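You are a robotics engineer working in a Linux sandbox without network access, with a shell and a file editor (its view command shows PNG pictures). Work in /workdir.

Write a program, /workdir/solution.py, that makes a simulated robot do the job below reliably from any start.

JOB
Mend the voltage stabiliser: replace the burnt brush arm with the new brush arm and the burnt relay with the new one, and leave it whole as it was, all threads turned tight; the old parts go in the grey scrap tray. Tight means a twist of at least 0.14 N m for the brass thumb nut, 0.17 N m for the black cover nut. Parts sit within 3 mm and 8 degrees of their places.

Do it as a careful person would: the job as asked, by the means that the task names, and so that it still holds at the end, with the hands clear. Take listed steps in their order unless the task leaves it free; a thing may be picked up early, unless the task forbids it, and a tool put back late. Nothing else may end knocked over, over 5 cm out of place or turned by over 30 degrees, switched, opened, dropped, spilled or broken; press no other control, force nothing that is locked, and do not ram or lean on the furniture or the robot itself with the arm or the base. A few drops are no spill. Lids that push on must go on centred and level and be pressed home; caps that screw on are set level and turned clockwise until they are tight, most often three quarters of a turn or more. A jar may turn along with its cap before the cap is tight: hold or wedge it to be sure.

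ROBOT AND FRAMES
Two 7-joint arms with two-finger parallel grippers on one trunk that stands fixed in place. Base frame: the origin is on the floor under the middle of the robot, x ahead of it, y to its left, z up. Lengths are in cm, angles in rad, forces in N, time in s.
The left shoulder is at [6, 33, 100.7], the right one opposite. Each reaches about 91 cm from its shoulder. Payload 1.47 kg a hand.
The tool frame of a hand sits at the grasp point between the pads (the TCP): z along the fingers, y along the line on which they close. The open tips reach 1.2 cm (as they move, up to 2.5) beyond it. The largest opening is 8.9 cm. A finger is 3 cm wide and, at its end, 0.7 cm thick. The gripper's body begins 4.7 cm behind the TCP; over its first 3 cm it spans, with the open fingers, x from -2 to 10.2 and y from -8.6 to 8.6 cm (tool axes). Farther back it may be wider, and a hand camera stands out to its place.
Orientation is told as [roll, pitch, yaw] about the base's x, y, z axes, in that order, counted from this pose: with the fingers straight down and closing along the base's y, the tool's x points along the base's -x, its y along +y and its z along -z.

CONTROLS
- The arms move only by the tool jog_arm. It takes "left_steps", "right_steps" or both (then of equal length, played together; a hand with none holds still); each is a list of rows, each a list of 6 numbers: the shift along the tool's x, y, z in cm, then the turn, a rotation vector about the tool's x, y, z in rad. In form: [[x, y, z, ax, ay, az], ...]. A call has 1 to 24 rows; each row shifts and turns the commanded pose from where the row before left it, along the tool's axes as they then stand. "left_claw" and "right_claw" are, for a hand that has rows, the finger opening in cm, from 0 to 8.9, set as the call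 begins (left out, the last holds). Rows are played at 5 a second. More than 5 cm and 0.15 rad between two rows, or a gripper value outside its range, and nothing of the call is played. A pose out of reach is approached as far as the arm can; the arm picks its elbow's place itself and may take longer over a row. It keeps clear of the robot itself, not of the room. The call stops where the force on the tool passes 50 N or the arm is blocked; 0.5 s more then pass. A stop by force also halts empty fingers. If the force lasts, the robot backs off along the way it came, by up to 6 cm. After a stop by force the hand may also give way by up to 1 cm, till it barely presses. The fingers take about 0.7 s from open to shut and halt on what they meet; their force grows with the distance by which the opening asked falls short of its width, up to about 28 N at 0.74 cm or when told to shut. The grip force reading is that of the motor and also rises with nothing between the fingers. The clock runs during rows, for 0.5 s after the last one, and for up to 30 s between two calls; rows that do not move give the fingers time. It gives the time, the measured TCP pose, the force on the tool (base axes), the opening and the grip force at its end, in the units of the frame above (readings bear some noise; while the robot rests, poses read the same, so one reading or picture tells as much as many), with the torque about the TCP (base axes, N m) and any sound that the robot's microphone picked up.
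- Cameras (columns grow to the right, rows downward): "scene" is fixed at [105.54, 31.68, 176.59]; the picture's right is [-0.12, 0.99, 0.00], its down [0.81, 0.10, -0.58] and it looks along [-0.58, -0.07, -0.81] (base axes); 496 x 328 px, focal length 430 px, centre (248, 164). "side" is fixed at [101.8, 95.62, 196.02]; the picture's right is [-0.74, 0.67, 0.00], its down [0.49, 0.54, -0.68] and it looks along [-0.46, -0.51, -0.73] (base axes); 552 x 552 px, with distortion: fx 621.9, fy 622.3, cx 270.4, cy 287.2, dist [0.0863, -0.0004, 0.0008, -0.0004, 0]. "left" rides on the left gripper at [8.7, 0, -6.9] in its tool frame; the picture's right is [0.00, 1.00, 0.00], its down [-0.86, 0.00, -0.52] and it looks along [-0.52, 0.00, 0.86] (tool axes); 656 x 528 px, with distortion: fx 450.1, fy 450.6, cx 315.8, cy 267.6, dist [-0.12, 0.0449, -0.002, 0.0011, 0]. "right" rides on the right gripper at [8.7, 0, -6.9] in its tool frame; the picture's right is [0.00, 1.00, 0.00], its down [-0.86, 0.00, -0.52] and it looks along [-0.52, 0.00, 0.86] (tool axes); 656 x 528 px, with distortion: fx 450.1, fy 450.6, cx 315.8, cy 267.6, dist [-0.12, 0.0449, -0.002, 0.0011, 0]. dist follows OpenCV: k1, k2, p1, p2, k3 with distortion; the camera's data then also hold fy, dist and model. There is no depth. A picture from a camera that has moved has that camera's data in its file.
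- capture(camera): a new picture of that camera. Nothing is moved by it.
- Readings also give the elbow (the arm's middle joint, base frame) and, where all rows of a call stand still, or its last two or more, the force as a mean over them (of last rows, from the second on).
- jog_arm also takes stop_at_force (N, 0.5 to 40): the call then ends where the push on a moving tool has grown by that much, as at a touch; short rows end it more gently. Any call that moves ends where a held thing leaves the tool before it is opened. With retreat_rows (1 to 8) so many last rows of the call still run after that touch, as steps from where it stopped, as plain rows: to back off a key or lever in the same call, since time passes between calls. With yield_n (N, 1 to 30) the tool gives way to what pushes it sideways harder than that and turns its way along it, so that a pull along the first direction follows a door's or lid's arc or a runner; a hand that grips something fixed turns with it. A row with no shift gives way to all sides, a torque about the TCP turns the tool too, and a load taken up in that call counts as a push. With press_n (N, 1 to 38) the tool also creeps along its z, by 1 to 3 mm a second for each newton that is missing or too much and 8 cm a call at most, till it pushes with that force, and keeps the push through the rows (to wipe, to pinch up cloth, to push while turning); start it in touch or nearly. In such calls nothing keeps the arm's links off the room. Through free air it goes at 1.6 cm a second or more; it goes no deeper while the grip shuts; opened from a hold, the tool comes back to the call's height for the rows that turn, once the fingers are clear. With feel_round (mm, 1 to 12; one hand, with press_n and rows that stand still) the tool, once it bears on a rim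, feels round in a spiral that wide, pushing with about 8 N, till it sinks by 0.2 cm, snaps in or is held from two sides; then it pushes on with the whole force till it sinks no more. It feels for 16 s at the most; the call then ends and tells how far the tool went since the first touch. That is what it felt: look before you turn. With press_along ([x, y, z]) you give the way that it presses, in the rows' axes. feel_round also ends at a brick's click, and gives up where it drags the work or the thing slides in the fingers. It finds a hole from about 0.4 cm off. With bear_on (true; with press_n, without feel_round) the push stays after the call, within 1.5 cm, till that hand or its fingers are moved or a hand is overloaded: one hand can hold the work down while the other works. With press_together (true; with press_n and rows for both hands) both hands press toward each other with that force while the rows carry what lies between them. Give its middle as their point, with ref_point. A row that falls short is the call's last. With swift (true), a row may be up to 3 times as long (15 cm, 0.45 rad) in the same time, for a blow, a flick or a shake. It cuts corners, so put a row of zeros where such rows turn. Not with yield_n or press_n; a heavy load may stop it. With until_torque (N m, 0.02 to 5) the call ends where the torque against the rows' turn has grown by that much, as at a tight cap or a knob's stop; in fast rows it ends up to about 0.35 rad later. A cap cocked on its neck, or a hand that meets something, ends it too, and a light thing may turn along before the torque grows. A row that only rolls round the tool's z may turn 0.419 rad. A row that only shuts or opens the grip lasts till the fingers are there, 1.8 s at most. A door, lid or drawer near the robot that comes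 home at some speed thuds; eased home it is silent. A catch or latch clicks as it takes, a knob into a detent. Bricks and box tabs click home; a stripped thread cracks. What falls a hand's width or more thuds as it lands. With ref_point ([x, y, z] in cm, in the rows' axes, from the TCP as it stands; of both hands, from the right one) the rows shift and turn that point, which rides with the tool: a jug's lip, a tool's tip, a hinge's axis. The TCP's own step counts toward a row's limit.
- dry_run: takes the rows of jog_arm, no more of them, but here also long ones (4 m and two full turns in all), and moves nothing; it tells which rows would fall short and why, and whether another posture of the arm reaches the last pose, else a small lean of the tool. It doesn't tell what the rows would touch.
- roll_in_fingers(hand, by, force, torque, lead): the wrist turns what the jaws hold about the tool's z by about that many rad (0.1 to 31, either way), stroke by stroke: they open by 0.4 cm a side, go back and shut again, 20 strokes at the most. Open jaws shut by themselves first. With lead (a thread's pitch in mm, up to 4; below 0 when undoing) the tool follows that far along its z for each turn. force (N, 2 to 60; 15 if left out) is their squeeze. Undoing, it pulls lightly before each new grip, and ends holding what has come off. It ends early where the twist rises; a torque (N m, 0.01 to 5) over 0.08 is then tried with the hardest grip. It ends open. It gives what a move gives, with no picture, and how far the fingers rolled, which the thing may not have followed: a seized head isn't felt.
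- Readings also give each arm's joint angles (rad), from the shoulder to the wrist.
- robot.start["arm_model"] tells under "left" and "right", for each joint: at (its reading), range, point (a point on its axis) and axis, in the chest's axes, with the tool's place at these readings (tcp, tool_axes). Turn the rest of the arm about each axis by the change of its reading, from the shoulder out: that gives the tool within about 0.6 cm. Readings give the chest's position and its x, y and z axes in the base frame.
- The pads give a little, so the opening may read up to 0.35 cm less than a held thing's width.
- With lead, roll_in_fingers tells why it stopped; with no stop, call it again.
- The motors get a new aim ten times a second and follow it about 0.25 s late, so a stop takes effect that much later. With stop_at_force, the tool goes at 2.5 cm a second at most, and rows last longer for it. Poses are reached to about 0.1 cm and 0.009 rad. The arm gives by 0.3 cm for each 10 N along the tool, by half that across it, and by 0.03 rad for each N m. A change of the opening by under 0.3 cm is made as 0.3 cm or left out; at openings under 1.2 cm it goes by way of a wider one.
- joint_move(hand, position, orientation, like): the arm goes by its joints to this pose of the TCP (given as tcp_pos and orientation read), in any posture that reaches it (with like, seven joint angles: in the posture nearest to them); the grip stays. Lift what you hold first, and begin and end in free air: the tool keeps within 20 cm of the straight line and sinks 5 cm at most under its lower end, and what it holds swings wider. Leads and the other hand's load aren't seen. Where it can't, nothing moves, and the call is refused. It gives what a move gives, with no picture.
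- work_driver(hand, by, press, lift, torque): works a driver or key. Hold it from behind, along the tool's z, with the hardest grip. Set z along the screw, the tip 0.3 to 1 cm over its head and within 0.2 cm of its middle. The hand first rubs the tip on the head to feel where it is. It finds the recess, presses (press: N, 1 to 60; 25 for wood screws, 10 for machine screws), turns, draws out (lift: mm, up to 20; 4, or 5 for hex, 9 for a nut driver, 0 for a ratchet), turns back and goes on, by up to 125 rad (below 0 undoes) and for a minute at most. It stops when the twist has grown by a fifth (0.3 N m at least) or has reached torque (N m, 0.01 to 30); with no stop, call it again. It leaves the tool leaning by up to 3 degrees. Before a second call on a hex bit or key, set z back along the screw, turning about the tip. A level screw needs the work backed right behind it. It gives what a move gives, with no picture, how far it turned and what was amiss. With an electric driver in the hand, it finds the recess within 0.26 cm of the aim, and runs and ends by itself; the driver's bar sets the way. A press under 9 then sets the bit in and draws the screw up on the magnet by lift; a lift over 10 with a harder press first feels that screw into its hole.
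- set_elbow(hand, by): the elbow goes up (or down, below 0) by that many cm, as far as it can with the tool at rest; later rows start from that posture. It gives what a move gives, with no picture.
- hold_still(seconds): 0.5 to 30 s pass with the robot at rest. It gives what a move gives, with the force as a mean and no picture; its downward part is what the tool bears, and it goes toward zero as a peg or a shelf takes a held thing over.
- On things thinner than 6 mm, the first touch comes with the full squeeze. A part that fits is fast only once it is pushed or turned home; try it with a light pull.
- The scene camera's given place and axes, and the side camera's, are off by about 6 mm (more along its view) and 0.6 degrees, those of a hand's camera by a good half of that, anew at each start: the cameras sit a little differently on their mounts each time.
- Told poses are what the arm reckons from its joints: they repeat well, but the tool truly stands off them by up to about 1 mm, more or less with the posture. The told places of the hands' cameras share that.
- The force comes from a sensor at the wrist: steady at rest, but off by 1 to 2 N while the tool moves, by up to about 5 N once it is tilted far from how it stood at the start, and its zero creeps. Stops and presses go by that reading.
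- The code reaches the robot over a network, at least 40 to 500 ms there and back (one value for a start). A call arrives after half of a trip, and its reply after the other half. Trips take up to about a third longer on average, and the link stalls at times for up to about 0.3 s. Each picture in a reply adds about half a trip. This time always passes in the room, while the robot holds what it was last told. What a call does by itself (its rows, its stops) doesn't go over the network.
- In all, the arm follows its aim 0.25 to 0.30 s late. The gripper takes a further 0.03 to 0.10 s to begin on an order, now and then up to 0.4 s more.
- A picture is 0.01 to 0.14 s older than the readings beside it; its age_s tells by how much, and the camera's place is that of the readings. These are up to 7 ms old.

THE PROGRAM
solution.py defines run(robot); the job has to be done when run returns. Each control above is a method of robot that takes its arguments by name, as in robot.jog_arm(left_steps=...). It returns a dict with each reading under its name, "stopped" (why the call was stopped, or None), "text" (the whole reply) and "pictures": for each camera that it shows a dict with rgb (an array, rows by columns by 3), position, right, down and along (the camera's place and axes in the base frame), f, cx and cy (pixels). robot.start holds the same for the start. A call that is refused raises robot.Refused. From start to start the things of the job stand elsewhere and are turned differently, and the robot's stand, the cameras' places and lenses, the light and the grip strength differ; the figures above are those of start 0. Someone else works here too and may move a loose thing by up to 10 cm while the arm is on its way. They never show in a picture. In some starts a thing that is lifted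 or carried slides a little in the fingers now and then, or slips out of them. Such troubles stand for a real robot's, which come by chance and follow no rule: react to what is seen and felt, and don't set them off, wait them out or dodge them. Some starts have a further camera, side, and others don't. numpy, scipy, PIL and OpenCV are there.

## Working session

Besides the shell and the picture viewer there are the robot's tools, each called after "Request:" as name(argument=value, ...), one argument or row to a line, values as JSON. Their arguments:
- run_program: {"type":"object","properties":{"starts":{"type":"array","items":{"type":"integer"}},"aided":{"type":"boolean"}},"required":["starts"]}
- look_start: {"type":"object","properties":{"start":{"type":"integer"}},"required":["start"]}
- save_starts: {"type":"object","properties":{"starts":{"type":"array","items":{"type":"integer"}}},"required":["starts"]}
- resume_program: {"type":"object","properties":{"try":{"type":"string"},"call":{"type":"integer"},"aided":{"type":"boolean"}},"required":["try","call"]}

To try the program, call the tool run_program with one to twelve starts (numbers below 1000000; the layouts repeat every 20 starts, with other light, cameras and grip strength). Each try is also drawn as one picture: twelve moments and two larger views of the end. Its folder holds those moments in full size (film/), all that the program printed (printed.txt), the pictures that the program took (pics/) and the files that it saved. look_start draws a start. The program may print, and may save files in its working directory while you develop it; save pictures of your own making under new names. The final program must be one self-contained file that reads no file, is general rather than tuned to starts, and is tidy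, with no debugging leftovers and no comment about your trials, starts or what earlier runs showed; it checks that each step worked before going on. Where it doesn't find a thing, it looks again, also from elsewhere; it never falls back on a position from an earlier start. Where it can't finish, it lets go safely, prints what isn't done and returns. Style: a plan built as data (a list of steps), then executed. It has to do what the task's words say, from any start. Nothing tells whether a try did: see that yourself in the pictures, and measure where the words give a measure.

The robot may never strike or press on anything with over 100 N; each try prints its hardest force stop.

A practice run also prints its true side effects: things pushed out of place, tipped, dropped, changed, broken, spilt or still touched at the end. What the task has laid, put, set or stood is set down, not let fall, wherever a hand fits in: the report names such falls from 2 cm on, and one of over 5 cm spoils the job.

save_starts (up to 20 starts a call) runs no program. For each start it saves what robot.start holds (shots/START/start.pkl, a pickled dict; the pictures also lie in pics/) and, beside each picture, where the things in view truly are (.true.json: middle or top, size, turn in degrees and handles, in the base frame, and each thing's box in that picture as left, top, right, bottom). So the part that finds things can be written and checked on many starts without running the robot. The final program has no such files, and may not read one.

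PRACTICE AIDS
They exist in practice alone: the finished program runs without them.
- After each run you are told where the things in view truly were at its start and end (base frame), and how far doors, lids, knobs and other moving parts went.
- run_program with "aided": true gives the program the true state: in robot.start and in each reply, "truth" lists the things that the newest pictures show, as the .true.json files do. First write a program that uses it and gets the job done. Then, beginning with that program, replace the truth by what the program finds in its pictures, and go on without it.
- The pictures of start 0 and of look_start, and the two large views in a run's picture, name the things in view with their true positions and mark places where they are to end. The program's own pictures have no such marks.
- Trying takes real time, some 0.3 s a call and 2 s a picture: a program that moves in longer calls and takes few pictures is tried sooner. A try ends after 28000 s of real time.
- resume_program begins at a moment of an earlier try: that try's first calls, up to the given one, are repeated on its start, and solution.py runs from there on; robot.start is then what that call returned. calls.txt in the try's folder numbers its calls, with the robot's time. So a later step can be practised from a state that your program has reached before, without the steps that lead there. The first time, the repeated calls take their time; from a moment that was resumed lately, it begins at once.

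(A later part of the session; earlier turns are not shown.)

```bash
cd /workdir; cat dev/build.py dev/spy.py dev/lg.sh dev/sub.py; cat dev/x7.py dev/x8.py; ls runs/031; python dev/drops.py 031 | cut -c1-200
```

```text
import sys,glob,base64,argparse
a=argparse.ArgumentParser(); a.add_argument('--final',action='store_true'); a.add_argument('--ck'); a.add_argument('--first',type=int); a.add_argument('--last',type=int); a.add_argument('--extra'); a.add_argument('-v',action='store_true')
a=a.parse_args()
s=''.join(open(f).read() for f in sorted(glob.glob('/workdir/src/?_*.py')))
if not a.final:
    ck=''
    if a.ck:
        run,i=a.ck.split(':'); f=glob.glob(f'/workdir/runs/{run}*/ck{int(i):02d}_*.pkl')[0]; ck=base64.b64encode(open(f,'rb').read()).decode(); print(f)
    s+=f'\nCHECKPOINT={ck!r}\nFIRST={a.first}\nLAST={a.last}\nVERBOSE={a.v}\n'+open('/workdir/dev/spy.py').read()
    if a.extra: s+=open(a.extra).read()
compile(s,'solution.py','exec')
open('/workdir/solution.py','w').write(s)


# ================= development wrapper
import pickle as _pk, base64 as _b64, sys as _sys, types as _types, time as _time, traceback as _tb
np.set_printoptions(precision=2, suppress=True, linewidth=200)
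_mod = _types.ModuleType("solmod"); _sys.modules["solmod"] = _mod
for _c in (Pose, Linkage, Hand, Bench, Job, Samples, Grip, Shape, Relief):
    _c.__module__ = "solmod"; _c.__qualname__ = _c.__name__; setattr(_mod, _c.__name__, _c)
_L = open("log.txt", "w", buffering=1)
_S = dict(n=0, t=0, truth={}, job=None, views=[], cpu=_time.process_time())
def _sp(p): return "None" if p is None else f"({p.p[0]:.2f},{p.p[1]:.2f},{p.p[2]:.2f} y{np.degrees(p.yaw):.1f} t{np.degrees(p.tilt):.1f})"
def _log(*a): _print(*a, file=_L)
class _Spy:
    def __init__(s, robot): s.r = robot; s.start = robot.start; s.Refused = robot.Refused
    def __getattr__(s, name):
        f = getattr(s.r, name)
        def call(**kw):
            cpu = _time.process_time() - _S["cpu"]
            if cpu > 1.5: _log(f"     cpu {cpu:.1f}")
            try: rep = f(**kw)
            except s.r.Refused as e:
                _log(f"  #{_S['n']} {name} REFUSED {e}"); raise
            _S["n"] += 1; _S["t"] = rep.get("time", _S["t"])
            h = kw.get("hand") or ("right" if "right_steps" in kw else "left")
            a = {k.replace(h + "_", ""): (f"{len(v)}:{np.round(np.sum(v, 0), 2).tolist()}".replace(" ", "").replace("0.0,", "0,").replace("-0,", "0,") if k.endswith("steps") else np.round(v, 2).tolist() if isinstance(v, (list, float)) else v) for k, v in kw.items() if k not in ("like", "orientation", "position", "hand")}
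            out = ""
            if h + "_tcp_pos" in rep:
                g = lambda k: str(rep.get(h + "_" + k)).replace(" ", "")
                out = f"{h[0]} p{g('tcp_pos')} F{g('mean force') if h + '_mean force' in rep else g('contact_force')} Tz{rep[h + '_wrist_torque'][2]} w{g('width')} q3,7={rep[h + '_joint angles'][2]},{rep[h + '_joint angles'][6]}"
            extra = " | ".join(l for l in rep.get("text", "").split("\n") if l and not l.startswith(("left_", "right_", "chest", "time", "left joints", "right joints"))) if name != "capture" else ""
            who = [fr.name for fr in _tb.extract_stack()[-7:-1] if fr.name not in ("_run_code", "_run_module_as_main", "_pr", "jog", "follow", "arrive", "call", "<listcomp>", "run", "attempt", "<module>")][-2:]
            _log(f"  #{_S['n']} t{_S['t']} {'>'.join(who)} {name if name != 'jog_arm' else ''} {' '.join(f'{k}={v}' for k, v in a.items())} -> {out} {'STOP' if rep.get('stopped') else ''} {extra[:260]}")
            if name == "capture":
                pic = rep["pictures"][kw["camera"]]; job = _S["job"]
                hand = getattr(job, kw["camera"], None)
                _S["views"].append(dict(n=_S["n"], cam=kw["camera"], pic={k: v for k, v in pic.items() if k != "rgb"}, opening=hand and hand.opening, gain=hand and hand.gain, mount=hand and hand.mount.copy(),
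                    lens=hand and (LENS.p, LENS.R), at={k: (p.p, p.R) for k, p in job.at.items()}, held=job.held, grasp=job.grasp and (job.grasp.p, job.grasp.R), truth=rep.get("truth"), level=job.level, fitted=set(job.fitted)))
                for t in rep.get("truth") or []:
                    if "centre" in t and t["name"].split()[-1] in ("nut", "arm", "relay", "cover", "stabiliser", "tray"):
                        key = t["name"]; val = (*t["centre"], t["yaw"], t["tilt"]); old = _S["truth"].setdefault(key, [])
                        if val not in old[-3:]: old.append(val); _log("       TRUE", key, *val)
            _S["cpu"] = _time.process_time()
            return rep
        return call
_match = match
def match(views, shape, starts, *a, **k):
    pose, grade = _match(views, shape, starts, *a, **k)
    name = [n for n, s in SHAPES.items() if s is shape]
    _log(f"     match {name[0] if name else '?'} n{len(starts)} {_sp(starts[0]) if starts else ''} -> {_sp(pose)} mid{(pose @ shape.middle).round(2).tolist() if pose else ''} g{grade:.2f}")
    return pose, grade
_check = Job.check_grasp
def _cg(self, view):
    old, seen = self.grasp, self.outline; now = seen and self.held_outline(view, seen); m = SHAPES[self.held].middle
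    _check(self, view)
    _log("     GRASP", self.held, seen and (seen @ m - old @ m).round(2), now and (now @ m - seen @ m).round(2), now and np.degrees(rotvec(now.R @ seen.R.T)[1]).round(1), "CHANGED" if self.grasp is not old else "")
Job.check_grasp = _cg
_proud = Job.proud
def _pr(self, name):
    v = _proud(self, name); _log("     PROUD", name, round(v, 2)); return v
Job.proud = _pr
_print = print
def print(*a, **k):
    if k: return _print(*a, **k)
    _print("PRINT", *a, file=_L); _print(*a)
def _hook(job, index, step):
    _S["job"] = job
    _log(f"STEP {index} {step} call {_S['n']} t{_S['t']} level {job.level:.2f} mount {np.round(job.left.mount, 4).tolist()}")
    r = job.robot
    job.robot = job.left.robot = job.right.robot = None
    open(f"ck{index:02d}_{_S['n']}.pkl", "wb").write(_pk.dumps((index, _S["n"], job)))
    job.robot = job.left.robot = job.right.robot = r
    _pk.dump(_S["views"], open("views.pkl", "wb"))
def _init(self, *a):
    Exception.__init__(self, *a)
    _log("TROUBLE", *a, "@", ">".join(fr.name for fr in _tb.extract_stack()[-7:-1])); _print(f"T#{_S['n']}", *a)
Trouble.__init__ = _init
def run(robot):
    spy = _Spy(robot); first = 0; step = ('extra',)
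    if CHECKPOINT:
        first, _S["n"], job = _pk.loads(_b64.b64decode(CHECKPOINT))
        job.robot = job.left.robot = job.right.robot = spy
        for o, d in ((job, dict(outline=None, doubts=0)), (job.left, dict(aim=None, rest=np.zeros(3))), (job.right, dict(aim=None, rest=np.zeros(3)))): o.__dict__.update({**d, **o.__dict__})
        first = FIRST if FIRST is not None else first
    else:
        job = Job(spy)
    try:
        _S['job'] = job
        if 'before' in globals(): before(job)
        for index, step in list(enumerate(PLAN))[first:LAST]:
            _hook(job, index, step)
            trouble = attempt(job, *step)
            if trouble:
                print("GAVE UP", index, step, trouble); attempt(job, "recover"); attempt(job, "withdraw"); break
        else:
            _hook(job, len(PLAN) if LAST is None else LAST, "end")
            if "extra" in globals(): extra(job)
    except Exception as e:
        _log(_tb.format_exc()); _print("FAILED", step, repr(e)[:200])
    _pk.dump(_S["views"], open("views.pkl", "wb"))
    spy.hold_still(seconds=0.5)
    _print("calls", _S["n"], "time", _S["t"])
#!/bin/sh
# lg.sh RUN FROM TO : compact log between call numbers
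awk -v a=$2 -v b=$3 '/^  #[0-9]+ /{n=substr($1,2)+0} n>=a&&n<=b' /workdir/runs/$1*/log.txt | grep -v "capture" | sed 's/ q3,7=[-0-9.]*,/ q/; s/steps=//; s/stop_at_force/saf/; s/stopped in row [0-9]* ([a-z]* hand)://; s/; the commanded pose is now the measured one//; s/the force on the tool.*//; s/-> l /> /; s/  */ /g; s/ mount .*//; s/0,0,0,0,0,0.0/0/; s/,0,0,-\?0.0\]/]/' | cut -c1-${4:-200}
def sub(f,a,b):
    f=f if '/' in f else __import__('glob').glob(f'/workdir/src/{f}*.py')[0]
    s=open(f).read(); assert s.count(a)==1,(f,s.count(a),a); open(f,'w').write(s.replace(a,b))

# forced drops (practice only)
import zlib as _z
_D = dict(at=None, rng=None)
def _arm_drop(seconds): _D["wait"] = seconds; _D["at"] = None
_getattr = _Spy.__getattr__
def _ga(s, name):
    call = _getattr(s, name)
    if name != "jog_arm": return call
    def jog(**kw):
        job = _S["job"]
        if "left_steps" in kw and job and job.held and job.left.load and _D.get("wait") is not None and job.held not in job.fitted:
            if _D["at"] is None: _D["at"] = _S["t"] + _D["wait"]
            rows = kw["left_steps"]; k = int((_D["at"] - _S["t"]) * 5)
            if k < len(rows) + 4:
                _D["wait"] = None
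                if k > 0: call(**{**kw, "left_steps": rows[:k]})
                _log("FORCED DROP", job.held); _print("drop", job.held, _S["n"])
                call(left_steps=[STILL] * 2, left_claw=job.left.opening + 0.6)
                rep = call(left_steps=[STILL] * 2, left_claw=0.0); rep["stopped"] = "the held thing left the tool"
                return rep
        return call(**kw)
    return jog
_Spy.__getattr__ = _ga
def _rng(job):
    if _D["rng"] is None: _D["rng"] = np.random.default_rng(_z.crc32(np.array(job.robot.start["pictures"]["scene"]["position"]).tobytes()))
    return _D["rng"]
def _hover_drop(job, name, rng):
    """drop where the part hovers over its seat, or on the way there"""
    job.fetch(name) if "burnt" in name or "nut" in name else job.fetch_for_seat(name)
    tool = job.seat(name) @ job.grasp.inverse()
    if "nut" in name: tool = job.seating(name, job.grip, job.grasp, job.relief()) or tool
    far = rng.random() < 0.5
    shift = np.r_[rng.uniform(-3, 3, 2), rng.uniform(2, 6)] if far else np.r_[rng.uniform(-.2, .2, 2), rng.uniform(0.3, 1.5)]
    job.descend(tool.raised(SEATS[name].entry).shifted(shift))
    _arm_drop(0.0)
    try: job.left.jog([STILL])
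    except Trouble: pass
    job.recover()
def _case(job, name, then, rng):
    try: _hover_drop(job, name, rng)
    except Trouble as t: _print("CASE", name, "setup failed", t); attempt(job, "recover"); return
    _log("CASE", name); tr = attempt(job, then, name); _print("CASE", name, then, tr or "OK", _S["n"]); _log("CASE END", name, tr or "OK")
    if tr: attempt(job, "recover"); job.held and attempt(job, "park")
    _pk.dump(_S["views"], open("views.pkl", "wb"))
def _hold(self, name):
    self.fetch_for_seat(name); self.park()
Job.hold = _hold
def extra(job):
    global TRIES
    TRIES = 3; rng = _rng(job)
    _case(job, "brass nut", "take_off", rng)
    _case(job, "burnt arm", "scrap", rng)
    _case(job, "burnt relay", "scrap", rng)
    _case(job, "new arm", "put_on", rng)
    _case(job, "brass nut", "screw_on", rng)
    _case(job, "new relay", "plug_in", rng)
120 266 brass nut   ( -2.6,  0.4, 7.8) yaw  -44 tilt   0 OK []
120 315 burnt arm   ( -1.2,  0.3, 6.8) yaw    0 tilt  35 OK []
120 401 burnt relay (  4.9,  3.4, 3.2) yaw  -90 tilt 164 FAIL ['grip the burnt relay']
120 527 new arm     ( -1.5, -2.9, 5.8) yaw    1 tilt 180 FAIL ['not to be seen']
120 783 brass nut   ( -2.6,  0.4, 7.8) yaw  163 tilt   0 OK []
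121 261 brass nut   ( -2.7,  4.6, 5.7) yaw   89 tilt 162 OK []
121 316 burnt arm   ( -1.1,  0.4, 6.8) yaw    2 tilt  31 OK []
121 401 burnt relay (  5.0, -4.8, 3.2) yaw    7 tilt 178 FAIL ['grip the burnt relay']
121 482 new arm     ( -1.5, -1.1, 6.4) yaw  -21 tilt 100 OK ['longer where it was']
121 715 brass nut   (  2.4,  3.6, 1.5) yaw -135 tilt   0 FAIL ['grip the brass nut']
123 261 brass nut   ( -5.6,  2.0, 5.7) yaw   32 tilt   0 OK []
123 313 burnt arm   ( -1.0,  2.6, 5.8) yaw  -24 tilt  90 OK []
123 435 brass nut   ( -2.1, -2.0, 6.0) yaw   16 tilt  44 FAIL ['longer where it was']
123 553 new relay   (  5.7, -4.4, 3.2) yaw    1 tilt 172 FAIL ['did not get through']
127 259 brass nut   ( -1.3,  4.6, 5.7) yaw   74 tilt 165 FAIL ['to the brass nut']
127 340 burnt arm   ( -1.4,  2.3, 5.8) yaw    4 tilt   2 OK []
127 422 burnt relay (  4.9, -0.7, 8.2) yaw    1 tilt   0 OK []
127 450 new arm     ( -1.1,  0.4, 5.8) yaw    1 tilt   1 OK []
127 584 brass nut   (  5.3,  4.2, 1.5) yaw   51 tilt   0 FAIL ['grip the brass nut']
127 648 new relay   ( 23.0,  3.5, 1.4) yaw -167 tilt  90 FAIL ['grip the new relay']
131 287 brass nut   ( -1.0, -2.5, 5.7) yaw    5 tilt   0 OK []
131 336 burnt arm   ( -1.2,  0.3,10.0) yaw   -1 tilt  15 OK []
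132 262 brass nut   ( -5.4, -4.2, 1.8) yaw  166 tilt  90 FAIL ['not to be seen']
132 580 burnt arm   (  5.1,  3.4, 1.9) yaw  145 tilt  97 FAIL ['not to be seen']
132 875 burnt relay ( 17.6, 14.8, 1.0) yaw  -17 tilt  90 OK ['to the burnt relay']
132 949 new arm     ( -1.0,  0.3, 5.8) yaw    0 tilt   1 OK []
132 1118 new relay   ( 13.9, -5.0, 2.0) yaw   58 tilt 180 FAIL ['relay is not home']
134 290 brass nut   ( -9.2,  4.7, 1.0) yaw  100 tilt  90 OK []
134 338 burnt arm   ( -1.8, -0.9, 5.8) yaw   -1 tilt   0 OK []
134 419 burnt relay ( 20.6,  9.6, 1.0) yaw  136 tilt  90 OK []
134 471 new arm     ( -1.2, -2.6, 5.8) yaw    4 tilt 180 FAIL ['not to be seen']
134 817 new relay   ( 14.8,  4.8, 1.4) yaw  -73 tilt  90 OK []
136 263 brass nut   ( -4.4, -4.7, 1.9) yaw -147 tilt  61 FAIL ['not to be seen']
136 574 burnt arm   ( -1.0, -0.7, 5.8) yaw    1 tilt   1 OK []
136 656 burnt relay (  5.0, -0.9, 8.3) yaw    0 tilt   0 OK []
136 687 new arm     ( -0.8,  0.6, 6.9) yaw   -6 tilt  34 OK []
136 818 new relay   (  4.7, -0.8, 8.3) yaw   -1 tilt   0 OK []ls: cannot access 'runs/031': No such file or directory
```

```bash
cd /workdir; cat dev/off.py dev/p2.py; nproc; free -g
```

```text
import pickle,time,glob,sys,json
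for f in sorted(glob.glob('/workdir/src/?_*.py')): exec(compile(open(f).read(),f,'exec'))
from PIL import Image,ImageDraw
np.set_printoptions(precision=3,suppress=True,linewidth=160)
def load(run): return pickle.load(open(f'/workdir/runs/{run}/shots.pkl','rb'))
import types
def gain_of(d,cam):
    j=json.load(open(f'{d}/pics/000_{cam}.json')); rgb=np.array(Image.open(f'{d}/pics/000_{cam}.png').convert('RGB'))
    v=View({**j,'rgb':rgb}); cam_in_tool=Pose([8.7,0,-6.9],np.array([[0,1,0],[-.857,0,-.516],[-.516,0,.857]]).T); tool=v.told@cam_in_tool.inverse()
    return finger_gain(v.hide_fingers(tool,8.89))
def mkview(s,mount=None,run='007_start0'):
    h=s['cam']; st=s['state']
    if h not in('left','right'): return room_view(s['pic'])
    v=View(s['pic'],mount,gain_of('/workdir/runs/'+run,h))
    return v.hide_fingers(Pose(st[h+'_tcp_pos'],Rotation.from_euler('xyz',st[h+'_orientation']).as_matrix()@DOWN),st[h+'_width'])
def tru(shots,name):
    for s in shots:
        for t in s['truth'] or []:
            if t['name']==name: return t
def draw(view,items,scale=1,crop=None,mask=True):
    im=np.clip(view.rgb,0,255).astype(np.uint8).copy()
    if mask: im[view.clear==0]=im[view.clear==0]//2+np.array([0,0,60],np.uint8)
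    x0,y0=0,0
    if crop is not None:
        if np.isscalar(crop):
            o,p=items[0]; c=view.project(p@o.points.mean(0)); x0,y0=int(np.clip(c[0]-crop/2,0,max(0,im.shape[1]-crop))),int(np.clip(c[1]-crop/2,0,max(0,im.shape[0]-crop))); crop=(x0,y0,x0+crop,y0+crop)
        x0,y0=crop[:2]; im=im[crop[1]:crop[3],crop[0]:crop[2]]
    im=cv2.resize(im,None,fx=scale,fy=scale,interpolation=cv2.INTER_CUBIC if scale>=1 else cv2.INTER_AREA)
    for o,p in items:
        if p is None: continue
        px=view.project(p@o.points)[o.shown(view,p)]
        for x,y in (px-[x0,y0]+0.5)*scale-0.5: cv2.circle(im,(int(round(x)),int(round(y))),1 if scale>1.5 else 0,(0,255,255),-1)
    return im
def sheet(ims,cols,name='/workdir/pics/m.png',labels=None):
    h=max(i.shape[0] for i in ims);w=max(i.shape[1] for i in ims)
    W=Image.new('RGB',(w*cols,h*((len(ims)+cols-1)//cols)))
    for k,i in enumerate(ims):
        im=Image.fromarray(i)
        if labels: ImageDraw.Draw(im).text((3,3),str(labels[k]),fill=(255,255,0))
        W.paste(im,(k%cols*w,k//cols*h))
    W.save(name)
def sp(p): return 'None' if p is None else f"({p.p[0]:.2f},{p.p[1]:.2f},{p.p[2]:.2f} y{np.degrees(p.yaw):.1f} t{np.degrees(p.tilt):.1f})"
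def views(run):
    """[(meta, View)] of a logged run"""
    d=glob.glob(f'/workdir/runs/{run}')[0]; M=pickle.load(open(d+'/views.pkl','rb')); out=[]
    J=[(f,json.load(open(f))) for f in sorted(glob.glob(d+'/pics/*.json'),key=lambda f:int(f.split('/')[-1].split('_')[0])) if 'true' not in f and '/000_' not in f]
    k=0; G={}
    for m in M:
        while not (J[k][0].endswith(m['cam']+'.json') and np.allclose(J[k][1]['position'],m['pic']['position'],atol=0.006)): k+=1
        rgb=np.array(Image.open(J[k][0][:-4]+'png').convert('RGB')); k+=1
        if m['lens']:
            v=View({**m['pic'],'rgb':rgb},m['mount'],(m['gain'] if 'gain' in m else gain_of(d,m['cam']))); v.hide_fingers(v.told@LENS.inverse(),m['opening'])
        else: v=room_view({**m['pic'],'rgb':rgb})
        m['at']={k_:Pose(*p) for k_,p in m['at'].items()}; m['grasp']=m['grasp'] and Pose(*m['grasp'])
        v.m=m; out.append(v)
    return out
def parts(view,marks,pose):
    px=view.project(pose@marks.points); c=view.sees(px)&marks.shown(view,pose); v=view.materials(marks.cue,px)
    return {k:(round(float(v[(marks.cue==k)&c].mean()),2) if ((marks.cue==k)&c).any() else None,int(((marks.cue==k)&c).sum())) for k in sorted(set(marks.cue))}
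def chroma(c):
    t=c.sum()+40; return f"[{t-40:3.0f} w{(c[0]-c[1])/t:+.3f} y{(c[1]-c[2])/t:+.3f}]"

def fitgeom(views,make,g,pose,free=(0,1,5),reaches=(6,4,3,2,2),calibrate=False,fixed=()):
    from scipy.optimize import least_squares
    keys=[k for k in g if k not in fixed]; free=list(free); g=dict(g)
    for reach in reaches:
        o=make(**g); tr=[trace(v,o,pose,reach) for v in views]; n=len(o.points)
        def un(x):
            gg={**g,**{k:g[k]+d for k,d in zip(keys,x)}}
            st=np.zeros(6); st[free]=x[len(keys):len(keys)+len(free)]
            return gg,pose.nudged(st)
        def res(x):
            gg,p=un(x); pts=make(**gg).points
            if len(pts)!=n: pts=o.points
            return np.concatenate([w*np.sum(nn*(v.project(p@pts[i],v.told.nudged(v.mount+(x[-6:] if calibrate else 0)))-f),1) for v,(i,f,nn,w) in zip(views,tr)]+[x*0.5])
        r=least_squares(res,np.zeros(len(keys)+len(free)+6*calibrate),loss='cauchy',f_scale=max(.4,reach/6),diff_step=None)
        g,pose=un(r.x)
        if calibrate: views[0].mount+=r.x[-6:]
    return {k:round(float(v),3) for k,v in g.items()},pose,np.median(np.abs(r.fun))
NAMES={'voltage stabiliser':'chassis','new brush arm':'new arm','red steel cover':'cover','new relay':'new relay','brass thumb nut':'brass nut','black cover nut':'first cover nut','burnt brush arm':'burnt arm','burnt relay':'burnt relay','green spares tray':'spares tray','grey scrap tray':'scrap tray'}
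def truths(v):
    out=[]
    for t in v.m['truth'] or []:
        if t['name'] in NAMES and 'centre' in t and t['tilt']<3:
            n=NAMES[t['name']]; c=true_centre(n); R=rot_z(np.radians(t['yaw']))
            out.append((n,Pose(np.array(t['centre'])-R@c,R)))
    return out
def hidden(v):
    if v.m['held']: v.hide(v.tool@v.m['grasp']@SHAPES[v.m['held']].points)
    return v
def ortho(v,frame,z,xr,yr,s=28):
    xs,ys=np.arange(xr[0],xr[1],1/s),np.arange(yr[1],yr[0],-1/s)
    P=np.dstack([*np.meshgrid(xs,ys),np.full((len(ys),len(xs)),z)])
    px=v.project(frame@P).astype(np.float32)
    im=np.clip(cv2.remap(v.rgb,px,None,cv2.INTER_CUBIC)*1.15,0,255).astype(np.uint8)
    for x in range(int(np.ceil(xr[0])),int(xr[1])+1):
        for y in range(int(np.ceil(yr[0])),int(yr[1])+1):
            cv2.circle(im,(int((x-xr[0])*s),int((yr[1]-y)*s)),2 if x%5==0 and y%5==0 else 1,(255,0,255) if x==0 or y==0 else (0,255,255),-1)
    return im
def true_centre(n):
    P=SHAPES[n].points; return (P.min(0)+P.max(0))/2
from p1 import *
rng=np.random.default_rng(int(sys.argv[2]) if len(sys.argv)>2 else 0)
def rests(n):
    sh=SHAPES[n]; R=list(sh.rests)
    if 'relay' in n: R=[np.eye(3),ON_SIDE,ON_END,ON_TOP]
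    if 'arm' in n: R=[rot([0,-0.157,0]),ON_TOP,ON_SIDE,ON_SIDE.T,ON_END.T]
    return R
for s in map(int,sys.argv[1].split(',')):
    job,T=job_for(s); h=job.left
    job.reserved['cover']=job.free_places("cover", block((-8.6, 8.6), (-6.1, 6.1), (0,), 2))[0]
    job.fitted-={'cover','first cover nut','second cover nut','brass nut','burnt arm','burnt relay'}
    job.at['cover']=job.reserved['cover'].raised(-.8); del job.at['first cover nut'],job.at['second cover nut']
    for n in ('brass nut','new arm','new relay'):
        for k,R0 in enumerate(rests(n)):
          for where in ('bench','bench','chassis'):
            sh=SHAPES[n]; t0=time.time()
            if where=='bench':
                P=job.free_places(n,np.zeros((1,3))); c=P[rng.integers(min(len(P),600))].p
            else: c=job.at['chassis']@[rng.uniform(3,6.5),rng.uniform(1.5,4)*rng.choice([1,-1.2]),0]
            Rm=rot_z(rng.uniform(0,6.3))@R0; pose=Pose(c-Rm@sh.middle,Rm); job.at[n]=pose; job.held=None
            rel=Relief(job.level,[p@so for m,p in job.at.items() if m!=n for so in job.solids[m]])
            job.at[n]=pose=pose.raised(-rel.gap(pose@sh.points,0)); out=[]
            for it in range(5):
                relief, seats = job.relief(without=n), [job.seat(n)] * bool(sh.period)
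                options = job.choices(n, job.at[n], *seats) if job.at[n].tilt < 0.3 else ()
                g = next((g for g in options if g.cost < 4.4 and job.seating(n, g, g.pose.inverse(), relief)), None)
                if g: out.append('OK'); break
                try:
                    options = [(grip, grip.pose.inverse()) for grip in job.choices(n, job.at[n])]
                    if not options: out.append('NOGRIP'); break
                    g,_=job.parking(n,options); t=job.at[n]@g.pose
                    job.held,job.grip,job.grasp=n,g,g.pose.inverse(); _,tool=job.parking(n,[(g,job.grasp)]); job.held=None
                    p=tool@job.grasp; out.append(f"w{g.width}:{np.degrees(np.pi-t.tilt):.0f}>{np.degrees(np.pi-tool.tilt):.0f}=t{np.degrees(p.tilt):.0f}")
                    top=p.R@np.where(np.abs(p.R[2])==np.abs(p.R[2]).max(),np.sign(p.R[2]),0); R=rot(unit(np.cross(top,UP)+1e-9)*np.arccos(min(top[2],1)))@p.R
                    p=at_rest(sh,Pose(p@sh.middle-R@sh.middle,R)); job.at[n]=p.raised(job.level-(p@sh.points)[:,2].min())
                except Trouble as e: out.append('NOPARK'); job.held=None; break
            print(s,n,k,where,' '.join(out),f'{time.time()-t0:.0f}s')
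        del job.at[n]
2
               total        used        free      shared  buff/cache   available
Mem:               3           0           3           0           0           3
Swap:              0           0           0
```

```bash
cd /workdir; ls runs | tail -25; df -h . | tail -1; grep -n "TROUBLE\|REFUSED" runs/031_start131/log.txt | head; grep -n "TROUBLE" runs/031_start123/log.txt runs/031_start134/log.txt | cut -c1-190
```

```text
023_start7
024_start7
025_start7
026_start7
027_start7
028_start7
029_start7
030_start101
030_start102
030_start104
030_start105
030_start106
030_start108
030_start109
030_start110
030_start115
030_start117
031_start120
031_start121
031_start123
031_start127
031_start131
031_start132
031_start134
031_start136
/dev/vda        252G  3.4G   78G   5% /
172:TROUBLE the part slipped from the fingers @ descend>travel>arrive>follow>jog>read
389:TROUBLE the part slipped from the fingers @ run>extra>_case>_hover_drop>jog>read
454:TROUBLE the part slipped from the fingers @ run>extra>_case>_hover_drop>jog>read
476:TROUBLE the part slipped from the fingers @ scrap>set_down>feel>follow>jog>read
537:  #390 joint_move REFUSED it found no way there; nothing moved
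runs/031_start123/log.txt:351:TROUBLE the part slipped from the fingers @ run>extra>_case>_hover_drop>jog>read
runs/031_start123/log.txt:420:TROUBLE the part slipped from the fingers @ run>extra>_case>_hover_drop>jog>read
runs/031_start123/log.txt:532:TROUBLE the hand met something on its way down @ <module>>run>extra>_case>_hover_drop>descend
runs/031_start123/log.txt:551:TROUBLE the part slipped from the fingers @ fetch_for_seat>take>shut_on>claw>jog>read
runs/031_start123/log.txt:582:TROUBLE the part slipped from the fingers @ run>extra>_case>_hover_drop>jog>read
runs/031_start123/log.txt:644:TROUBLE the brass nut is no longer where it was @ screw_on>present>fetch_for_seat>stand_up>take>reach
runs/031_start123/log.txt:714:TROUBLE the brass nut is no longer where it was @ screw_on>present>fetch_for_seat>stand_up>take>reach
runs/031_start123/log.txt:753:TROUBLE the fingers met something on their way to the brass nut @ attempt>screw_on>present>fetch_for_seat>take>reach
runs/031_start123/log.txt:777:TROUBLE the part slipped from the fingers @ run>extra>_case>_hover_drop>jog>read
runs/031_start123/log.txt:875:TROUBLE the left hand did not get through @ fetch_for_seat>find>locate>look_at>travel>arrive
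runs/031_start123/log.txt:879:TROUBLE the left hand did not get through @ plug_in>present>find>look_at>travel>arrive
runs/031_start123/log.txt:883:TROUBLE the left hand did not get through @ plug_in>present>find>look_at>travel>arrive
runs/031_start134/log.txt:269:TROUBLE the part slipped from the fingers @ descend>travel>arrive>follow>jog>read
runs/031_start134/log.txt:398:TROUBLE the part slipped from the fingers @ run>extra>_case>_hover_drop>jog>read
runs/031_start134/log.txt:462:TROUBLE the part slipped from the fingers @ run>extra>_case>_hover_drop>jog>read
runs/031_start134/log.txt:568:TROUBLE the part slipped from the fingers @ run>extra>_case>_hover_drop>jog>read
runs/031_start134/log.txt:649:TROUBLE the part slipped from the fingers @ run>extra>_case>_hover_drop>jog>read
runs/031_start134/log.txt:800:TROUBLE the new arm is not to be seen @ attempt>put_on>present>fetch_for_seat>find>locate
runs/031_start134/log.txt:938:TROUBLE the new arm is not to be seen @ attempt>put_on>present>fetch_for_seat>find>locate
runs/031_start134/log.txt:1085:TROUBLE the new arm is not to be seen @ attempt>put_on>present>fetch_for_seat>find>locate
runs/031_start134/log.txt:1120:TROUBLE the left hand did not get through @ extra>_case>_hover_drop>descend>travel>arrive
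runs/031_start134/log.txt:1146:TROUBLE the part slipped from the fingers @ run>extra>_case>_hover_drop>jog>read
```

```bash
cd /workdir; cat dev/p1.py; cat runs/031_start131/printed.txt | tail -20
```

```text
from off import *
class R:
    class Refused(Exception): pass
def job_for(s):
    r=R(); r.start=pickle.load(open(f'/workdir/shots/{s}/start.pkl','rb')); job=Job(r)
    T={}
    for f in glob.glob(f'/workdir/shots/{s}/pics/*.true.json'):
        for t in json.load(open(f))['things']: T.setdefault(t['name'],t)
    T.setdefault('grey scrap tray',dict(centre=[*(T['scrap'].get('centre') or T['scrap'].get('top'))[:2],77.4],yaw=-90))
    def pose(n,tn):
        t=T[tn]; Rm=rot_z(np.radians(t['yaw'])); return Pose(np.array(t['centre'])-Rm@true_centre(n),Rm)
    for tn,n in NAMES.items():
        if n in('chassis','new arm','new relay','spares tray','scrap tray'): job.at[n]=pose(n,tn)
    job.at['chassis']=job.at['chassis'].at_height(76); job.at['cover']=job.at['chassis']
    for n in ('spares tray','scrap tray'): job.at[n]=job.at[n].at_height(76)
    job.at['new arm']=job.at['new arm'].at_height(77.4); job.at['new relay']=job.at['new relay'].at_height(77.7)
    for n in ('new arm','new relay'): job.solids['spares tray'].append(job.at['spares tray'].inverse()@job.at[n]@HOLDERS[n])
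    job.at.update({n:job.seat(n) for n in('first cover nut','second cover nut')})
    V=[room_view(r.start['pictures'][c]) for c in('scene','side') if c in r.start['pictures']]
    job.map_bench(V)
    d=job.grid-job.at['chassis'].p[:2]; job.bare|=((abs(d[...,0])<13)&(d[...,1]>0)&(d[...,1]<45)).astype(np.uint8)
    return job,T
def gs(job,part,g):
    t=part@g.pose; return f"[tilt{np.degrees(np.pi-t.tilt):.0f} tw{job.left.twist_at(t):.1f} c{g.cost:.1f} w{g.width} o{g.opening-g.width:.1f} tip{(g.pose@[0,0,tip_reach(g.width)]).round(2)}]"
if __name__=='__main__':
  for s in (map(int,sys.argv[1].split(',')) if len(sys.argv)>1 else range(20)):
    t0=time.time(); job,T=job_for(s); h=job.left; out=[f"== {s} box {sp(job.at['chassis'])}"]
    try:
        cover=job.at['cover']
        tools = [pointing_down(*(cover @ p)) for p in ([7, 4, 16], [-7, -4, 16], [0, 0, 24])]
        shift = max((h.within_reach(tool).p - tool.p for tool in tools), key=length)
        if shift.any(): out.append(f"shift {shift.round(1)}"); job.update('cover',cover.shifted(shift+0.7*unit(shift)))
        P=job.free_places("cover", block((-8.6, 8.6), (-6.1, 6.1), (0,), 2)); job.reserved['cover']=P[0]; out.append(f"cover->{sp(P[0])} of {len(P)}")
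        def park(n,g):
            job.held,job.grip,job.grasp=n,g,g.pose.inverse(); job.fitted.discard(n)
            _,tool=job.parking(n,[(g,job.grasp)]); job.at[n]=tool@job.grasp; job.held=None; out.append(f"{n[:5]}->{sp(job.at[n])} tw{h.twist_at(tool):.1f}")
        for n in('first cover nut','second cover nut'): park(n,job.nut_grip(n,-STROKE))
        g=next(job.choices('cover',job.at['cover'])); job.fitted.discard('cover'); job.at['cover']=P[0].raised(-.8); 
        job.at.update({name: job.seat(name) for name in ("brass nut", "burnt arm", "burnt relay")})
        park('brass nut',job.nut_grip('brass nut',-STROKE))
        def scrap(n,g):
            job.held,job.grip,job.grasp=n,g,g.pose.inverse(); job.fitted.discard(n)
            tool=job.scrap_pose(); job.at[n]=tool@job.grasp; job.held=None; out.append(f"\n  scrap {n}: tilt{np.degrees(np.pi-tool.tilt):.0f} tw{h.twist_at(tool):.1f} low{(job.at[n]@SHAPES[n].points)[:,2].min()-76:.2f} at{(job.at['scrap tray'].inverse()@job.middle(n)).round(1)}"); lying = upright(*job.middle(n), job.at[n].yaw).at_height(76.7); job.at[n] = lying.shifted(-lying.R @ SHAPES[n].middle * [1, 1, 0])
        g=next(job.choices('burnt arm',job.at['burnt arm'])); out.append('\n  burnt arm '+gs(job,job.at['burnt arm'],g)); scrap('burnt arm',g)
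        def fetch(n):
            relief, seats = job.relief(without=n), [job.seat(n)] * bool(SHAPES[n].period)
            g=next((g for g in job.choices(n,job.at[n],*seats) if g.cost < 4.4 and job.seating(n, g, g.pose.inverse(), relief)), None)
            out.append(f"\n  {n} "+(gs(job,job.at[n],g)+f" seat tw{h.twist_at(job.seating(n,g,g.pose.inverse(),relief)):.1f}" if g else 'NONE')); job.at[n]=job.seat(n); job.fitted.add(n)
        fetch('new arm'); fetch('brass nut')
        pose,side=job.hold_pose(); out.append(f"\n  hold side{side} ease{job.right.linkage.ease(pose):.2f}")
        g=grip_from_above(SHAPES['burnt relay'], 1.0, side * np.pi / 2)._replace(width=2.8, opening=3.8); out.append(gs(job,job.at['burnt relay'],g)+f" room{job.relief('burnt relay').room(job.at['burnt relay']@g.pose,g):.2f}")
        scrap('burnt relay',g)
        if job.at["new relay"].R[:, 0] @ job.at["new arm"].R[:, 0] < 0: job.at["new relay"] = job.at["new relay"].turned(np.pi)
        fetch('new relay'); fetch('cover'); fetch('first cover nut'); fetch('second cover nut')
    except Exception as e:
        import traceback; out.append('\nFAILED '+traceback.format_exc()[-500:])
    print(' '.join(out),f"{time.time()-t0:.0f}s")
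T#106 the part slipped from the fingers
drop brass nut 287
T#289 the part slipped from the fingers
CASE brass nut take_off OK 321
drop burnt arm 336
T#338 the part slipped from the fingers
T#349 the part slipped from the fingers
CASE burnt arm scrap OK 385
FAILED ('inspect',) Refused('it found no way there; nothing moved')
calls 391 time 689.2
```

```bash
cd /workdir; sh dev/lg.sh 031_start131 385 392 220; echo; sh dev/lg.sh 031_start123 553 600 200 | grep -v "match" | tail -22; echo;  sh dev/lg.sh 031_start134 740 790 200 | grep -v match | tail -12; grep -n "STEP 8" runs/031_start1{23,31,34}/log.txt
```

```text
 #385 t678.5 let_go>claw 1:[0] claw=2.7 > p[48.04,-19.66,79.11] F[0.28,-0.46,0.86] Tz0.0 w2.71 q0.232 
CASE END burnt arm OK
 #386 t680.0 travel>move 4:[0,0,-4.2] > p[48.01,-19.7,83.36] F[0.2,-0.5,0.7] Tz0.0 w2.71 q0.22 
 #387 t683.8 look_at>travel 16:[-24.68,-27.33,-11.61,0,0,-0.69] claw=7.0 > p[41.1,17.32,94.77] F[0.7,-0.7,0.6] Tz0.0 w6.96 q0.148 
 match chassis n5 (41.16,17.35,75.94 y-72.5 t0.0) -> (41.16,17.33,75.94 y-72.5 t0.0) mid[41.16, 17.33, 76.37] g0.68
 #389 t685.8 unplug>travel 5:[0.78,4.83,0.01,0,0,-0.49] claw=3.8 > p[41.85,12.39,94.81] F[0.5,-0.4,0.5] Tz-0.01 w3.76 q0.75 
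 #390 t688.0 hold_down>claw 1:[0] claw=0.0 -> r p[27.98,-52.04,106.0] F[-0.14,-0.43,-0.21] Tz-0.01 w0.0 q1.114 
 #390 joint_move REFUSED it found no way there; nothing moved
Traceback (most recent call last):
 File "solution.py", line 2091, in run
 if "extra" in globals(): extra(job)
 ~~~~~^^^^^
 File "solution.py", line 2150, in extra
 _case(job, "burnt relay", "scrap", rng)
 ~~~~~^^^^^^^^^^^^^^^^^^^^^^^^^^^^^^^^^^
 File "solution.py", line 2137, in _case
 try: _hover_drop(job, name, rng)
 ~~~~~~~~~~~^^^^^^^^^^^^^^^^
 File "solution.py", line 2126, in _hover_drop
 job.fetch(name) if "burnt" in name or "nut" in name else job.fetch_for_seat(name)
 ~~~~~~~~~^^^^^^
 File "solution.py", line 1683, in fetch
 return self.unplug(name)
 ~~~~~~~~~~~^^^^^^
 File "solution.py", line 1659, in unplug
 self.hold_down(pose)
 ~~~~~~~~~~~~~~^^^^^^
 File "solution.py", line 1636, in hold_down
 hand.swing(pose.raised(9))
 ~~~~~~~~~~^^^^^^^^^^^^^^^^
 File "solution.py", line 869, in swing
 if self.read(self.robot.joint_move(hand=self.side, position=(goal.p - self.offset).tolist(),
 ~~~~~~~~~~~~~~~~~~~~~^^^^^^^^^^^^^^^^^^^^^^^^^^^^^^^^^^^^^^^^^^^^^^^^^^^^^^^^^^
 File "solution.py", line 2015, in call
 try: rep = f(**kw)
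 ~^^^^^^
Refused: it found no way there; nothing moved

 #391 t689.2 hold_still seconds=0.5 > p[41.84,12.42,94.81] F[0.41,-0.38,0.65] Tz0.0 w3.76 q0.749 

 #574 t1178.1 descend>travel 16:[0.45,-0.7,1.49,-0.1,-0.07,-2.01] claw=3.9 > p[46.52,25.81,89.18] F[-0.1,-0.1,0.3] Tz-0.01 w3.89 q-0.044 
 #575 t1180.8 descend>feel 9:[0.56,0,4.29,-0.01,0,-0.0] saf=7 > p[46.43,25.86,84.84] F[0.1,0.1,0.5] Tz0.0 w3.89 q-0.047 
 #577 t1182.7 reach>move 2:[0.09,-0.06,-0.01,0,0,-0.02] > p[46.51,25.89,84.84] F[0.0,-0.1,0.6] Tz-0.01 w3.89 q-0.038 
 #578 t1185.4 reach>feel 9:[0.48,-0.01,3.18,0.01,0,-0.0] saf=6 > p[46.57,25.93,81.63] F[-0.1,0.1,0.6] Tz0.0 w3.89 q-0.019 
 #579 t1186.5 reach>settle 1:[-0.03,0.04,0.01,-0.01,0,0.0] > p[46.56,25.95,81.64] F[-0.1,-0.1,0.4] Tz-0.01 w3.89 q-0.03 
 #580 t1188.1 shut_on>claw 1:[0] claw=0.0 > p[46.58,25.87,81.64] F[-0.1,0.06,0.63] Tz-0.01 w2.81 q-0.028 
 #582 t1190.4 lift_out>feel 4:[-0.16,0,-1.19] saf=9 > p[46.58,25.83,82.85] F[-0.1,0.0,0.0] Tz-0.02 w2.81 q-0.03 
 #583 t1192.7 travel>move 7:[-1.14,-0.03,-8.34] > p[46.56,25.9,91.35] F[0.0,0.0,0.0] Tz-0.02 w2.81 q-0.042 
 #584 t1196.0 descend>travel 11:[16.28,-18.75,-0.32,-0.09,-0.13,-0.41] > p[63.26,44.22,88.23] F[-0.4,-0.3,0.7] Tz-0.02 w2.81 q-0.014 
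 #585 t1198.9 descend>feel 10:[1.33,0.05,4.75] saf=7 > p[63.29,44.12,83.37] F[0.1,0.0,0.6] Tz-0.01 w2.81 q-0.014 
 #586 t1200.5 set_down>tare 3:[0] > p[63.29,44.12,83.4] F[0.12,-0.02,0.52] Tz-0.01 w2.81 q-0.014 
 #587 t1202.8 set_down>feel 7:[0.5,-0.05,1.73] saf=4 > p[63.31,44.22,81.54] F[0.2,-0.6,0.3] Tz-0.03 w2.81 q-0.023 
 #588 t1206.3 set_down>feel 14:[0.43,0.03,1.58,0.01,0.01,-0.0] saf=3.0 > p[63.31,44.22,80.33] F[0.0,0.1,1.0] Tz0.0 w2.81 q-0.016 STOP 
 #589 t1207.6 let_go>claw 1:[0] claw=3.9 > p[63.3,44.22,80.33] F[-0.05,0.05,0.85] Tz-0.01 w3.89 q-0.016 
 #590 t1209.0 travel>move 2:[-0.09,0,-0.32] > p[63.31,44.21,80.68] F[0.1,0.0,0.9] Tz0.0 w3.89 q-0.016 
 #591 t1211.5 look_at>travel 8:[-4.07,-0.01,-17.75,0,0.27,0.02] claw=7.0 > p[61.89,43.88,98.92] F[0.3,-0.1,0.6] Tz0.0 w7.0 q-0.028 
 #593 t1216.2 look_at>travel 16:[0.03,-0.1,-0.05,0,0,2.0] claw=7.0 > p[62.05,44.02,98.92] F[0.0,0.0,0.2] Tz-0.01 w7.0 q-1.979 
 #595 t1222.5 look_at>travel 24:[-0.04,0.05,0.02,0,0,-3.31] claw=7.0 > p[62.03,43.97,98.88] F[0.0,0.0,0.3] Tz-0.02 w7.0 q1.246 
 #596 t1224.6 look_at>travel 6:[-0.01,-0.02,0,0,0,-0.69] claw=7.0 > p[62.02,44.04,98.89] F[-0.1,-0.1,0.3] Tz-0.02 w7.0 q1.918 
 cpu 1.7
 #598 t1228.8 look_at>travel 5:[-0.03,-0.04,9.34] claw=7.0 > p[61.97,43.93,89.55] F[0.1,0.1,0.2] Tz-0.01 w7.0 q1.899 
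 #600 t1233.5 look_at>travel 16:[0.02,0.02,-0.02,0,0,2.0] claw=7.0 > p[62.0,43.97,89.55] F[0.1,-0.1,0.4] Tz0.0 w7.0 q-0.019 

 #774 t1528.4 look_at>travel 16:[0.09,0.03,0.03,0,0,2.0] claw=7.0 > p[53.76,-19.99,89.91] F[0.6,-0.3,0.1] Tz-0.01 w7.0 q0.445 
 #776 t1532.5 look_at>travel 16:[0.01,0.09,0.06,0,0,2.0] claw=7.0 > p[53.67,-20.0,89.84] F[0.1,-0.4,-0.2] Tz0.01 w7.0 q-1.422 
TROUBLE the new arm is not to be seen @ attempt>put_on>present>fetch_for_seat>find>locate
CASE END new arm the new arm is not to be seen
 #778 t1534.4 _case>recover 3:[0] > p[53.66,-20.0,89.83] F[0.18,-0.24,-0.36] Tz0.0 w7.0 q-1.421 
 #779 t1536.4 recover>feel 7:[0.05,-0.5,-2.96] saf=15 > p[53.56,-20.0,92.88] F[0.2,-0.4,-0.2] Tz0.0 w7.0 q-1.424 
 #780 t1539.5 look_at>travel 12:[-26.04,4.75,-8.21,-0.11,-0.11,-1.36] claw=7.0 > p[52.22,9.06,98.94] F[0.1,0.0,-0.1] Tz0.0 w7.0 q-0.504 
 #782 t1543.6 look_at>travel 16:[0.06,0.03,-0.04,0,0,2.0] claw=7.0 > p[52.17,9.03,98.93] F[0.5,-0.7,-0.2] Tz0.0 w7.0 q-2.485 
 #784 t1549.3 look_at>travel 24:[-0.03,0.03,-0.04,0,0,-3.31] claw=7.0 > p[52.12,8.99,98.91] F[-0.2,0.1,-0.3] Tz-0.01 w7.0 q0.799 
 #785 t1551.2 look_at>travel 6:[0,-0.01,-0.01,0,0,-0.69] claw=7.0 > p[52.13,9.01,98.93] F[0.3,-0.2,-0.2] Tz0.0 w7.0 q1.482 
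 #787 t1553.9 look_at>travel 5:[-0.06,0.2,9.8,0,0,0.01] claw=7.0 > p[52.23,8.85,89.16] F[0.0,-0.1,-0.2] Tz0.0 w7.0 q1.459 
 #789 t1558.0 look_at>travel 16:[0.01,0.02,0.02,0,0,2.0] claw=7.0 > p[52.3,8.86,89.14] F[0.2,-0.1,-0.7] Tz0.0 w7.0 q-0.483 
runs/031_start123/log.txt:283:STEP 8 end call 202 t431.4 level 75.90 mount [-0.2221, -0.1341, 0.22, 0.0033, 0.004, 0.0001]
runs/031_start131/log.txt:319:STEP 8 end call 226 t414.4 level 75.94 mount [0.186, -0.1939, 0.5079, -0.0026, -0.0021, 0.0051]
runs/031_start134/log.txt:327:STEP 8 end call 228 t423.4 level 75.97 mount [-0.0747, 0.2021, -0.0143, -0.0028, 0.0022, -0.0006]
```

```bash
cd /workdir; grep -n -B8 -A3 "did not get through" runs/031_start123/log.txt | cut -c1-330 | head -32; echo; grep -n -B4 -A1 "did not get through" runs/031_start134/log.txt | cut -c1-330; echo;  grep -n -B5 -A1 "met something on its way" runs/031_start123/log.txt | cut -c1-330
```

```text
867-  #624 t1290.0 look_at>travel  steps=16:[-0.11,-0.02,0.07,0,0,2.0] claw=7.0 -> l p[41.03,7.91,99.01] F[-0.1,0.0,0.3] Tz-0.02 w7.0 q3,7=2.03,1.169  
868-  #625 t1290.0 look>view capture camera=left ->   
869-  #626 t1295.0 look_at>travel  steps=24:[-0.01,0.02,0.06,0,0,-3.31] claw=7.0 -> l p[40.98,8.15,98.88] F[-0.3,0.3,0.2] Tz-0.02 w7.0 q3,7=1.45,3.063  left hand out of reach, approached as far as the arm can: row 17 (row 17: joint 6, 7 at its end (1 is at the shoulder); short by 0.2 cm and 0.07 rad)
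870-  #627 t1296.1 look_at>travel  steps=6:[0,0,0.01,0,0,-0.69] claw=7.0 -> l p[40.98,8.09,98.79] F[-0.1,0.2,0.3] Tz-0.02 w7.0 q3,7=1.452,3.063  left hand out of reach, approached as far as the arm can: row 1 (row 1: joint 6, 7 at its end (1 is at the shoulder); short by 0.1 cm and 0.14 rad)
871-  #628 t1296.1 look>view capture camera=left ->   
872-     match new relay n12 (42.31,6.95,77.70 y140.0 t90.0) -> (42.44,6.98,77.28 y-5.5 t90.6) mid[41.11, 7.95, 77.26] g0.80
873-     match new relay n8 (42.44,6.98,77.28 y-5.5 t90.6) -> (39.77,8.92,77.24 y173.1 t89.4) mid[41.11, 7.95, 77.26] g0.79
874-  #629 t1299.1 look_at>travel  steps=14:[-0.07,0.24,9.53,0,0,-1.72] claw=7.0 -> l p[40.93,8.25,98.65] F[-0.2,0.2,0.4] Tz-0.01 w7.0 q3,7=1.449,3.068  left hand out of reach, approached as far as the arm can: row 1 (row 1: joint 6, 7 at its end (1 is at the shoulder); short by 0.6 cm and 0.122 rad)
875:TROUBLE the left hand did not get through @ fetch_for_seat>find>locate>look_at>travel>arrive
876-  #630 t1300.6 _case>recover  steps=3:[0,0,0,0,0,0.0] -> l p[40.93,8.25,98.66] F[-0.17,0.06,0.4] Tz-0.01 w7.0 q3,7=1.449,3.068  
877-  #631 t1302.1 recover>feel  steps=7:[0.01,0.03,-3.0,0,0,0.0] stop_at_force=15 -> l p[40.86,8.48,99.4] F[-0.2,0.0,0.4] Tz-0.02 w7.0 q3,7=1.431,3.067  left hand out of reach, approached as far as the arm can: row 3 (row 3: joint 6, 7 at its end (1 is at the shoulder); short by 0.6 cm and 0.0 rad)
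878-  #632 t1303.3 look_at>travel  steps=14:[21.07,-3.24,4.5,0.01,0,-1.8] claw=7.0 -> l p[41.0,8.86,99.28] F[-0.1,0.2,0.5] Tz-0.01 w7.0 q3,7=1.428,3.067  left hand out of reach, approached as far as the arm can: row 1 (row 1: joint 6, 7 at its end (1 is at the shoulder); short by 1.5 cm and 0.122 rad)
879:TROUBLE the left hand did not get through @ plug_in>present>find>look_at>travel>arrive
880-  #633 t1304.8 _case>recover  steps=3:[0,0,0,0,0,0.0] -> l p[41.0,8.88,99.27] F[-0.15,-0.01,0.51] Tz-0.01 w7.0 q3,7=1.428,3.067  
881-  #634 t1306.3 recover>feel  steps=7:[0.03,0.05,-3.0,0,0,0.0] stop_at_force=15 -> l p[40.95,9.1,100.03] F[0.1,0.1,0.5] Tz-0.02 w7.0 q3,7=1.417,3.065  left hand out of reach, approached as far as the arm can: row 3 (row 3: joint 6, 7 at its end (1 is at the shoulder); short by 0.6 cm and 0.0 rad)
882-  #635 t1307.5 look_at>travel  steps=14:[20.67,-2.84,5.04,0.02,0.01,-1.79] claw=7.0 -> l p[41.05,9.43,99.83] F[-0.1,0.0,0.3] Tz-0.02 w7.0 q3,7=1.408,3.07  left hand out of reach, approached as far as the arm can: row 1 (row 1: joint 6, 7 at its end (1 is at the shoulder); short by 1.4 cm and 0.122 rad)
883:TROUBLE the left hand did not get through @ plug_in>present>find>look_at>travel>arrive
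884:CASE END new relay the left hand did not get through
885-  #636 t1309.0 _case>recover  steps=3:[0,0,0,0,0,0.0] -> l p[41.05,9.42,99.83] F[-0.05,-0.05,0.32] Tz-0.02 w7.0 q3,7=1.408,3.07  
886-  #637 t1310.5 recover>feel  steps=7:[0.06,0.04,-3.0,0,0,0.0] stop_at_force=15 -> l p[40.99,9.68,100.55] F[0.0,0.0,0.3] Tz-0.01 w7.0 q3,7=1.4,3.058  left hand out of reach, approached as far as the arm can: row 3 (row 3: joint 6, 7 at its end (1 is at the shoulder); short by 0.6 cm and 0.0 rad)
887-  #638 t1311.9  hold_still seconds=0.5 -> l p[40.99,9.68,100.55] F[-0.07,-0.06,0.36] Tz-0.01 w7.0 q3,7=1.4,3.058  

1116-     match brass nut n4 (52.32,8.55,77.00 y-157.9 t89.8) -> (51.89,9.62,75.84 y-157.9 t102.0) mid[51.61, 10.3, 75.69] g0.40
1117-  #801 t1574.1 lift_out>feel  steps=4:[0,0,-1.2,0,0,0.0] stop_at_force=9 -> l p[52.07,9.27,80.13] F[0.0,-0.1,-0.6] Tz-0.01 w2.2 q3,7=0.035,-0.693  
1118-  #802 t1575.6 travel>move  steps=4:[-0.01,0.01,-4.66,0,0,0.0] -> l p[52.09,9.31,84.79] F[0.2,-0.2,-1.2] Tz-0.01 w2.2 q3,7=0.04,-0.696  
1119-  #803 t1578.7 descend>travel  steps=17:[-15.44,-11.27,-10.67,-0.93,-1.1,-1.4] -> l p[51.75,22.9,94.24] F[0.2,-0.1,-0.7] Tz-0.03 w2.2 q3,7=-0.023,0.113  left hand out of reach, approached as far as the arm can: row 12 (row 12: the arm is stretched; short by 0.7 cm and 0.052 rad)
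1120:TROUBLE the left hand did not get through @ extra>_case>_hover_drop>descend>travel>arrive
1121-  #804 t1580.0 _case>recover  steps=3:[0,0,0,0,0,0.0] -> l p[51.75,22.89,94.24] F[0.02,-0.18,-1.11] Tz-0.02 w2.2 q3,7=-0.019,0.112  

527-  #396 t812.6 release_chassis>relax  steps=2:[0.5,2.66,-0.97,-0.05,0.01,0.01] -> r p[42.38,24.48,86.48] F[0.3,-1.0,-0.1] Tz0.11 w0.0 q3,7=0.019,0.721  
528-  #397 t815.1 release_chassis>move  steps=8:[0.07,8.67,-4.98,0,0,0.0] -> r p[42.38,24.52,96.49] F[0.2,-1.0,-1.0] Tz0.12 w0.0 q3,7=0.049,0.415  
529-  #398 t818.8 release_chassis>swing joint_move  -> r p[28.06,-52.05,105.88] F[0.3,-0.6,0.2] Tz-0.01 w0.0 q3,7=-0.002,1.23  
530-  #399 t820.3 descend>travel  steps=3:[3.01,0.57,-2.47,0,0,0.0] -> l p[52.29,24.9,91.66] F[-0.1,-0.1,0.2] Tz-0.02 w2.81 q3,7=0.305,-0.051  
531-  #400 t823.0 descend>feel  steps=12:[-0.04,0.04,5.64,0,0,-0.0] stop_at_force=7 -> l p[52.22,24.92,88.56] F[-0.5,0.1,-0.2] Tz-0.02 w2.81 q3,7=0.3,-0.033 STOP stopped in row 9 (left hand): the force on the tool changed by as much as was asked; the commanded pose now lies on the row's line, as far along as the tool got
532:TROUBLE the hand met something on its way down @ <module>>run>extra>_case>_hover_drop>descend
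533-  #401 t824.5 _case>recover  steps=3:[0,0,0,0,0,0.0] -> l p[52.22,24.93,88.58] F[-0.6,0.08,-0.21] Tz-0.03 w2.81 q3,7=0.3,-0.035  
```

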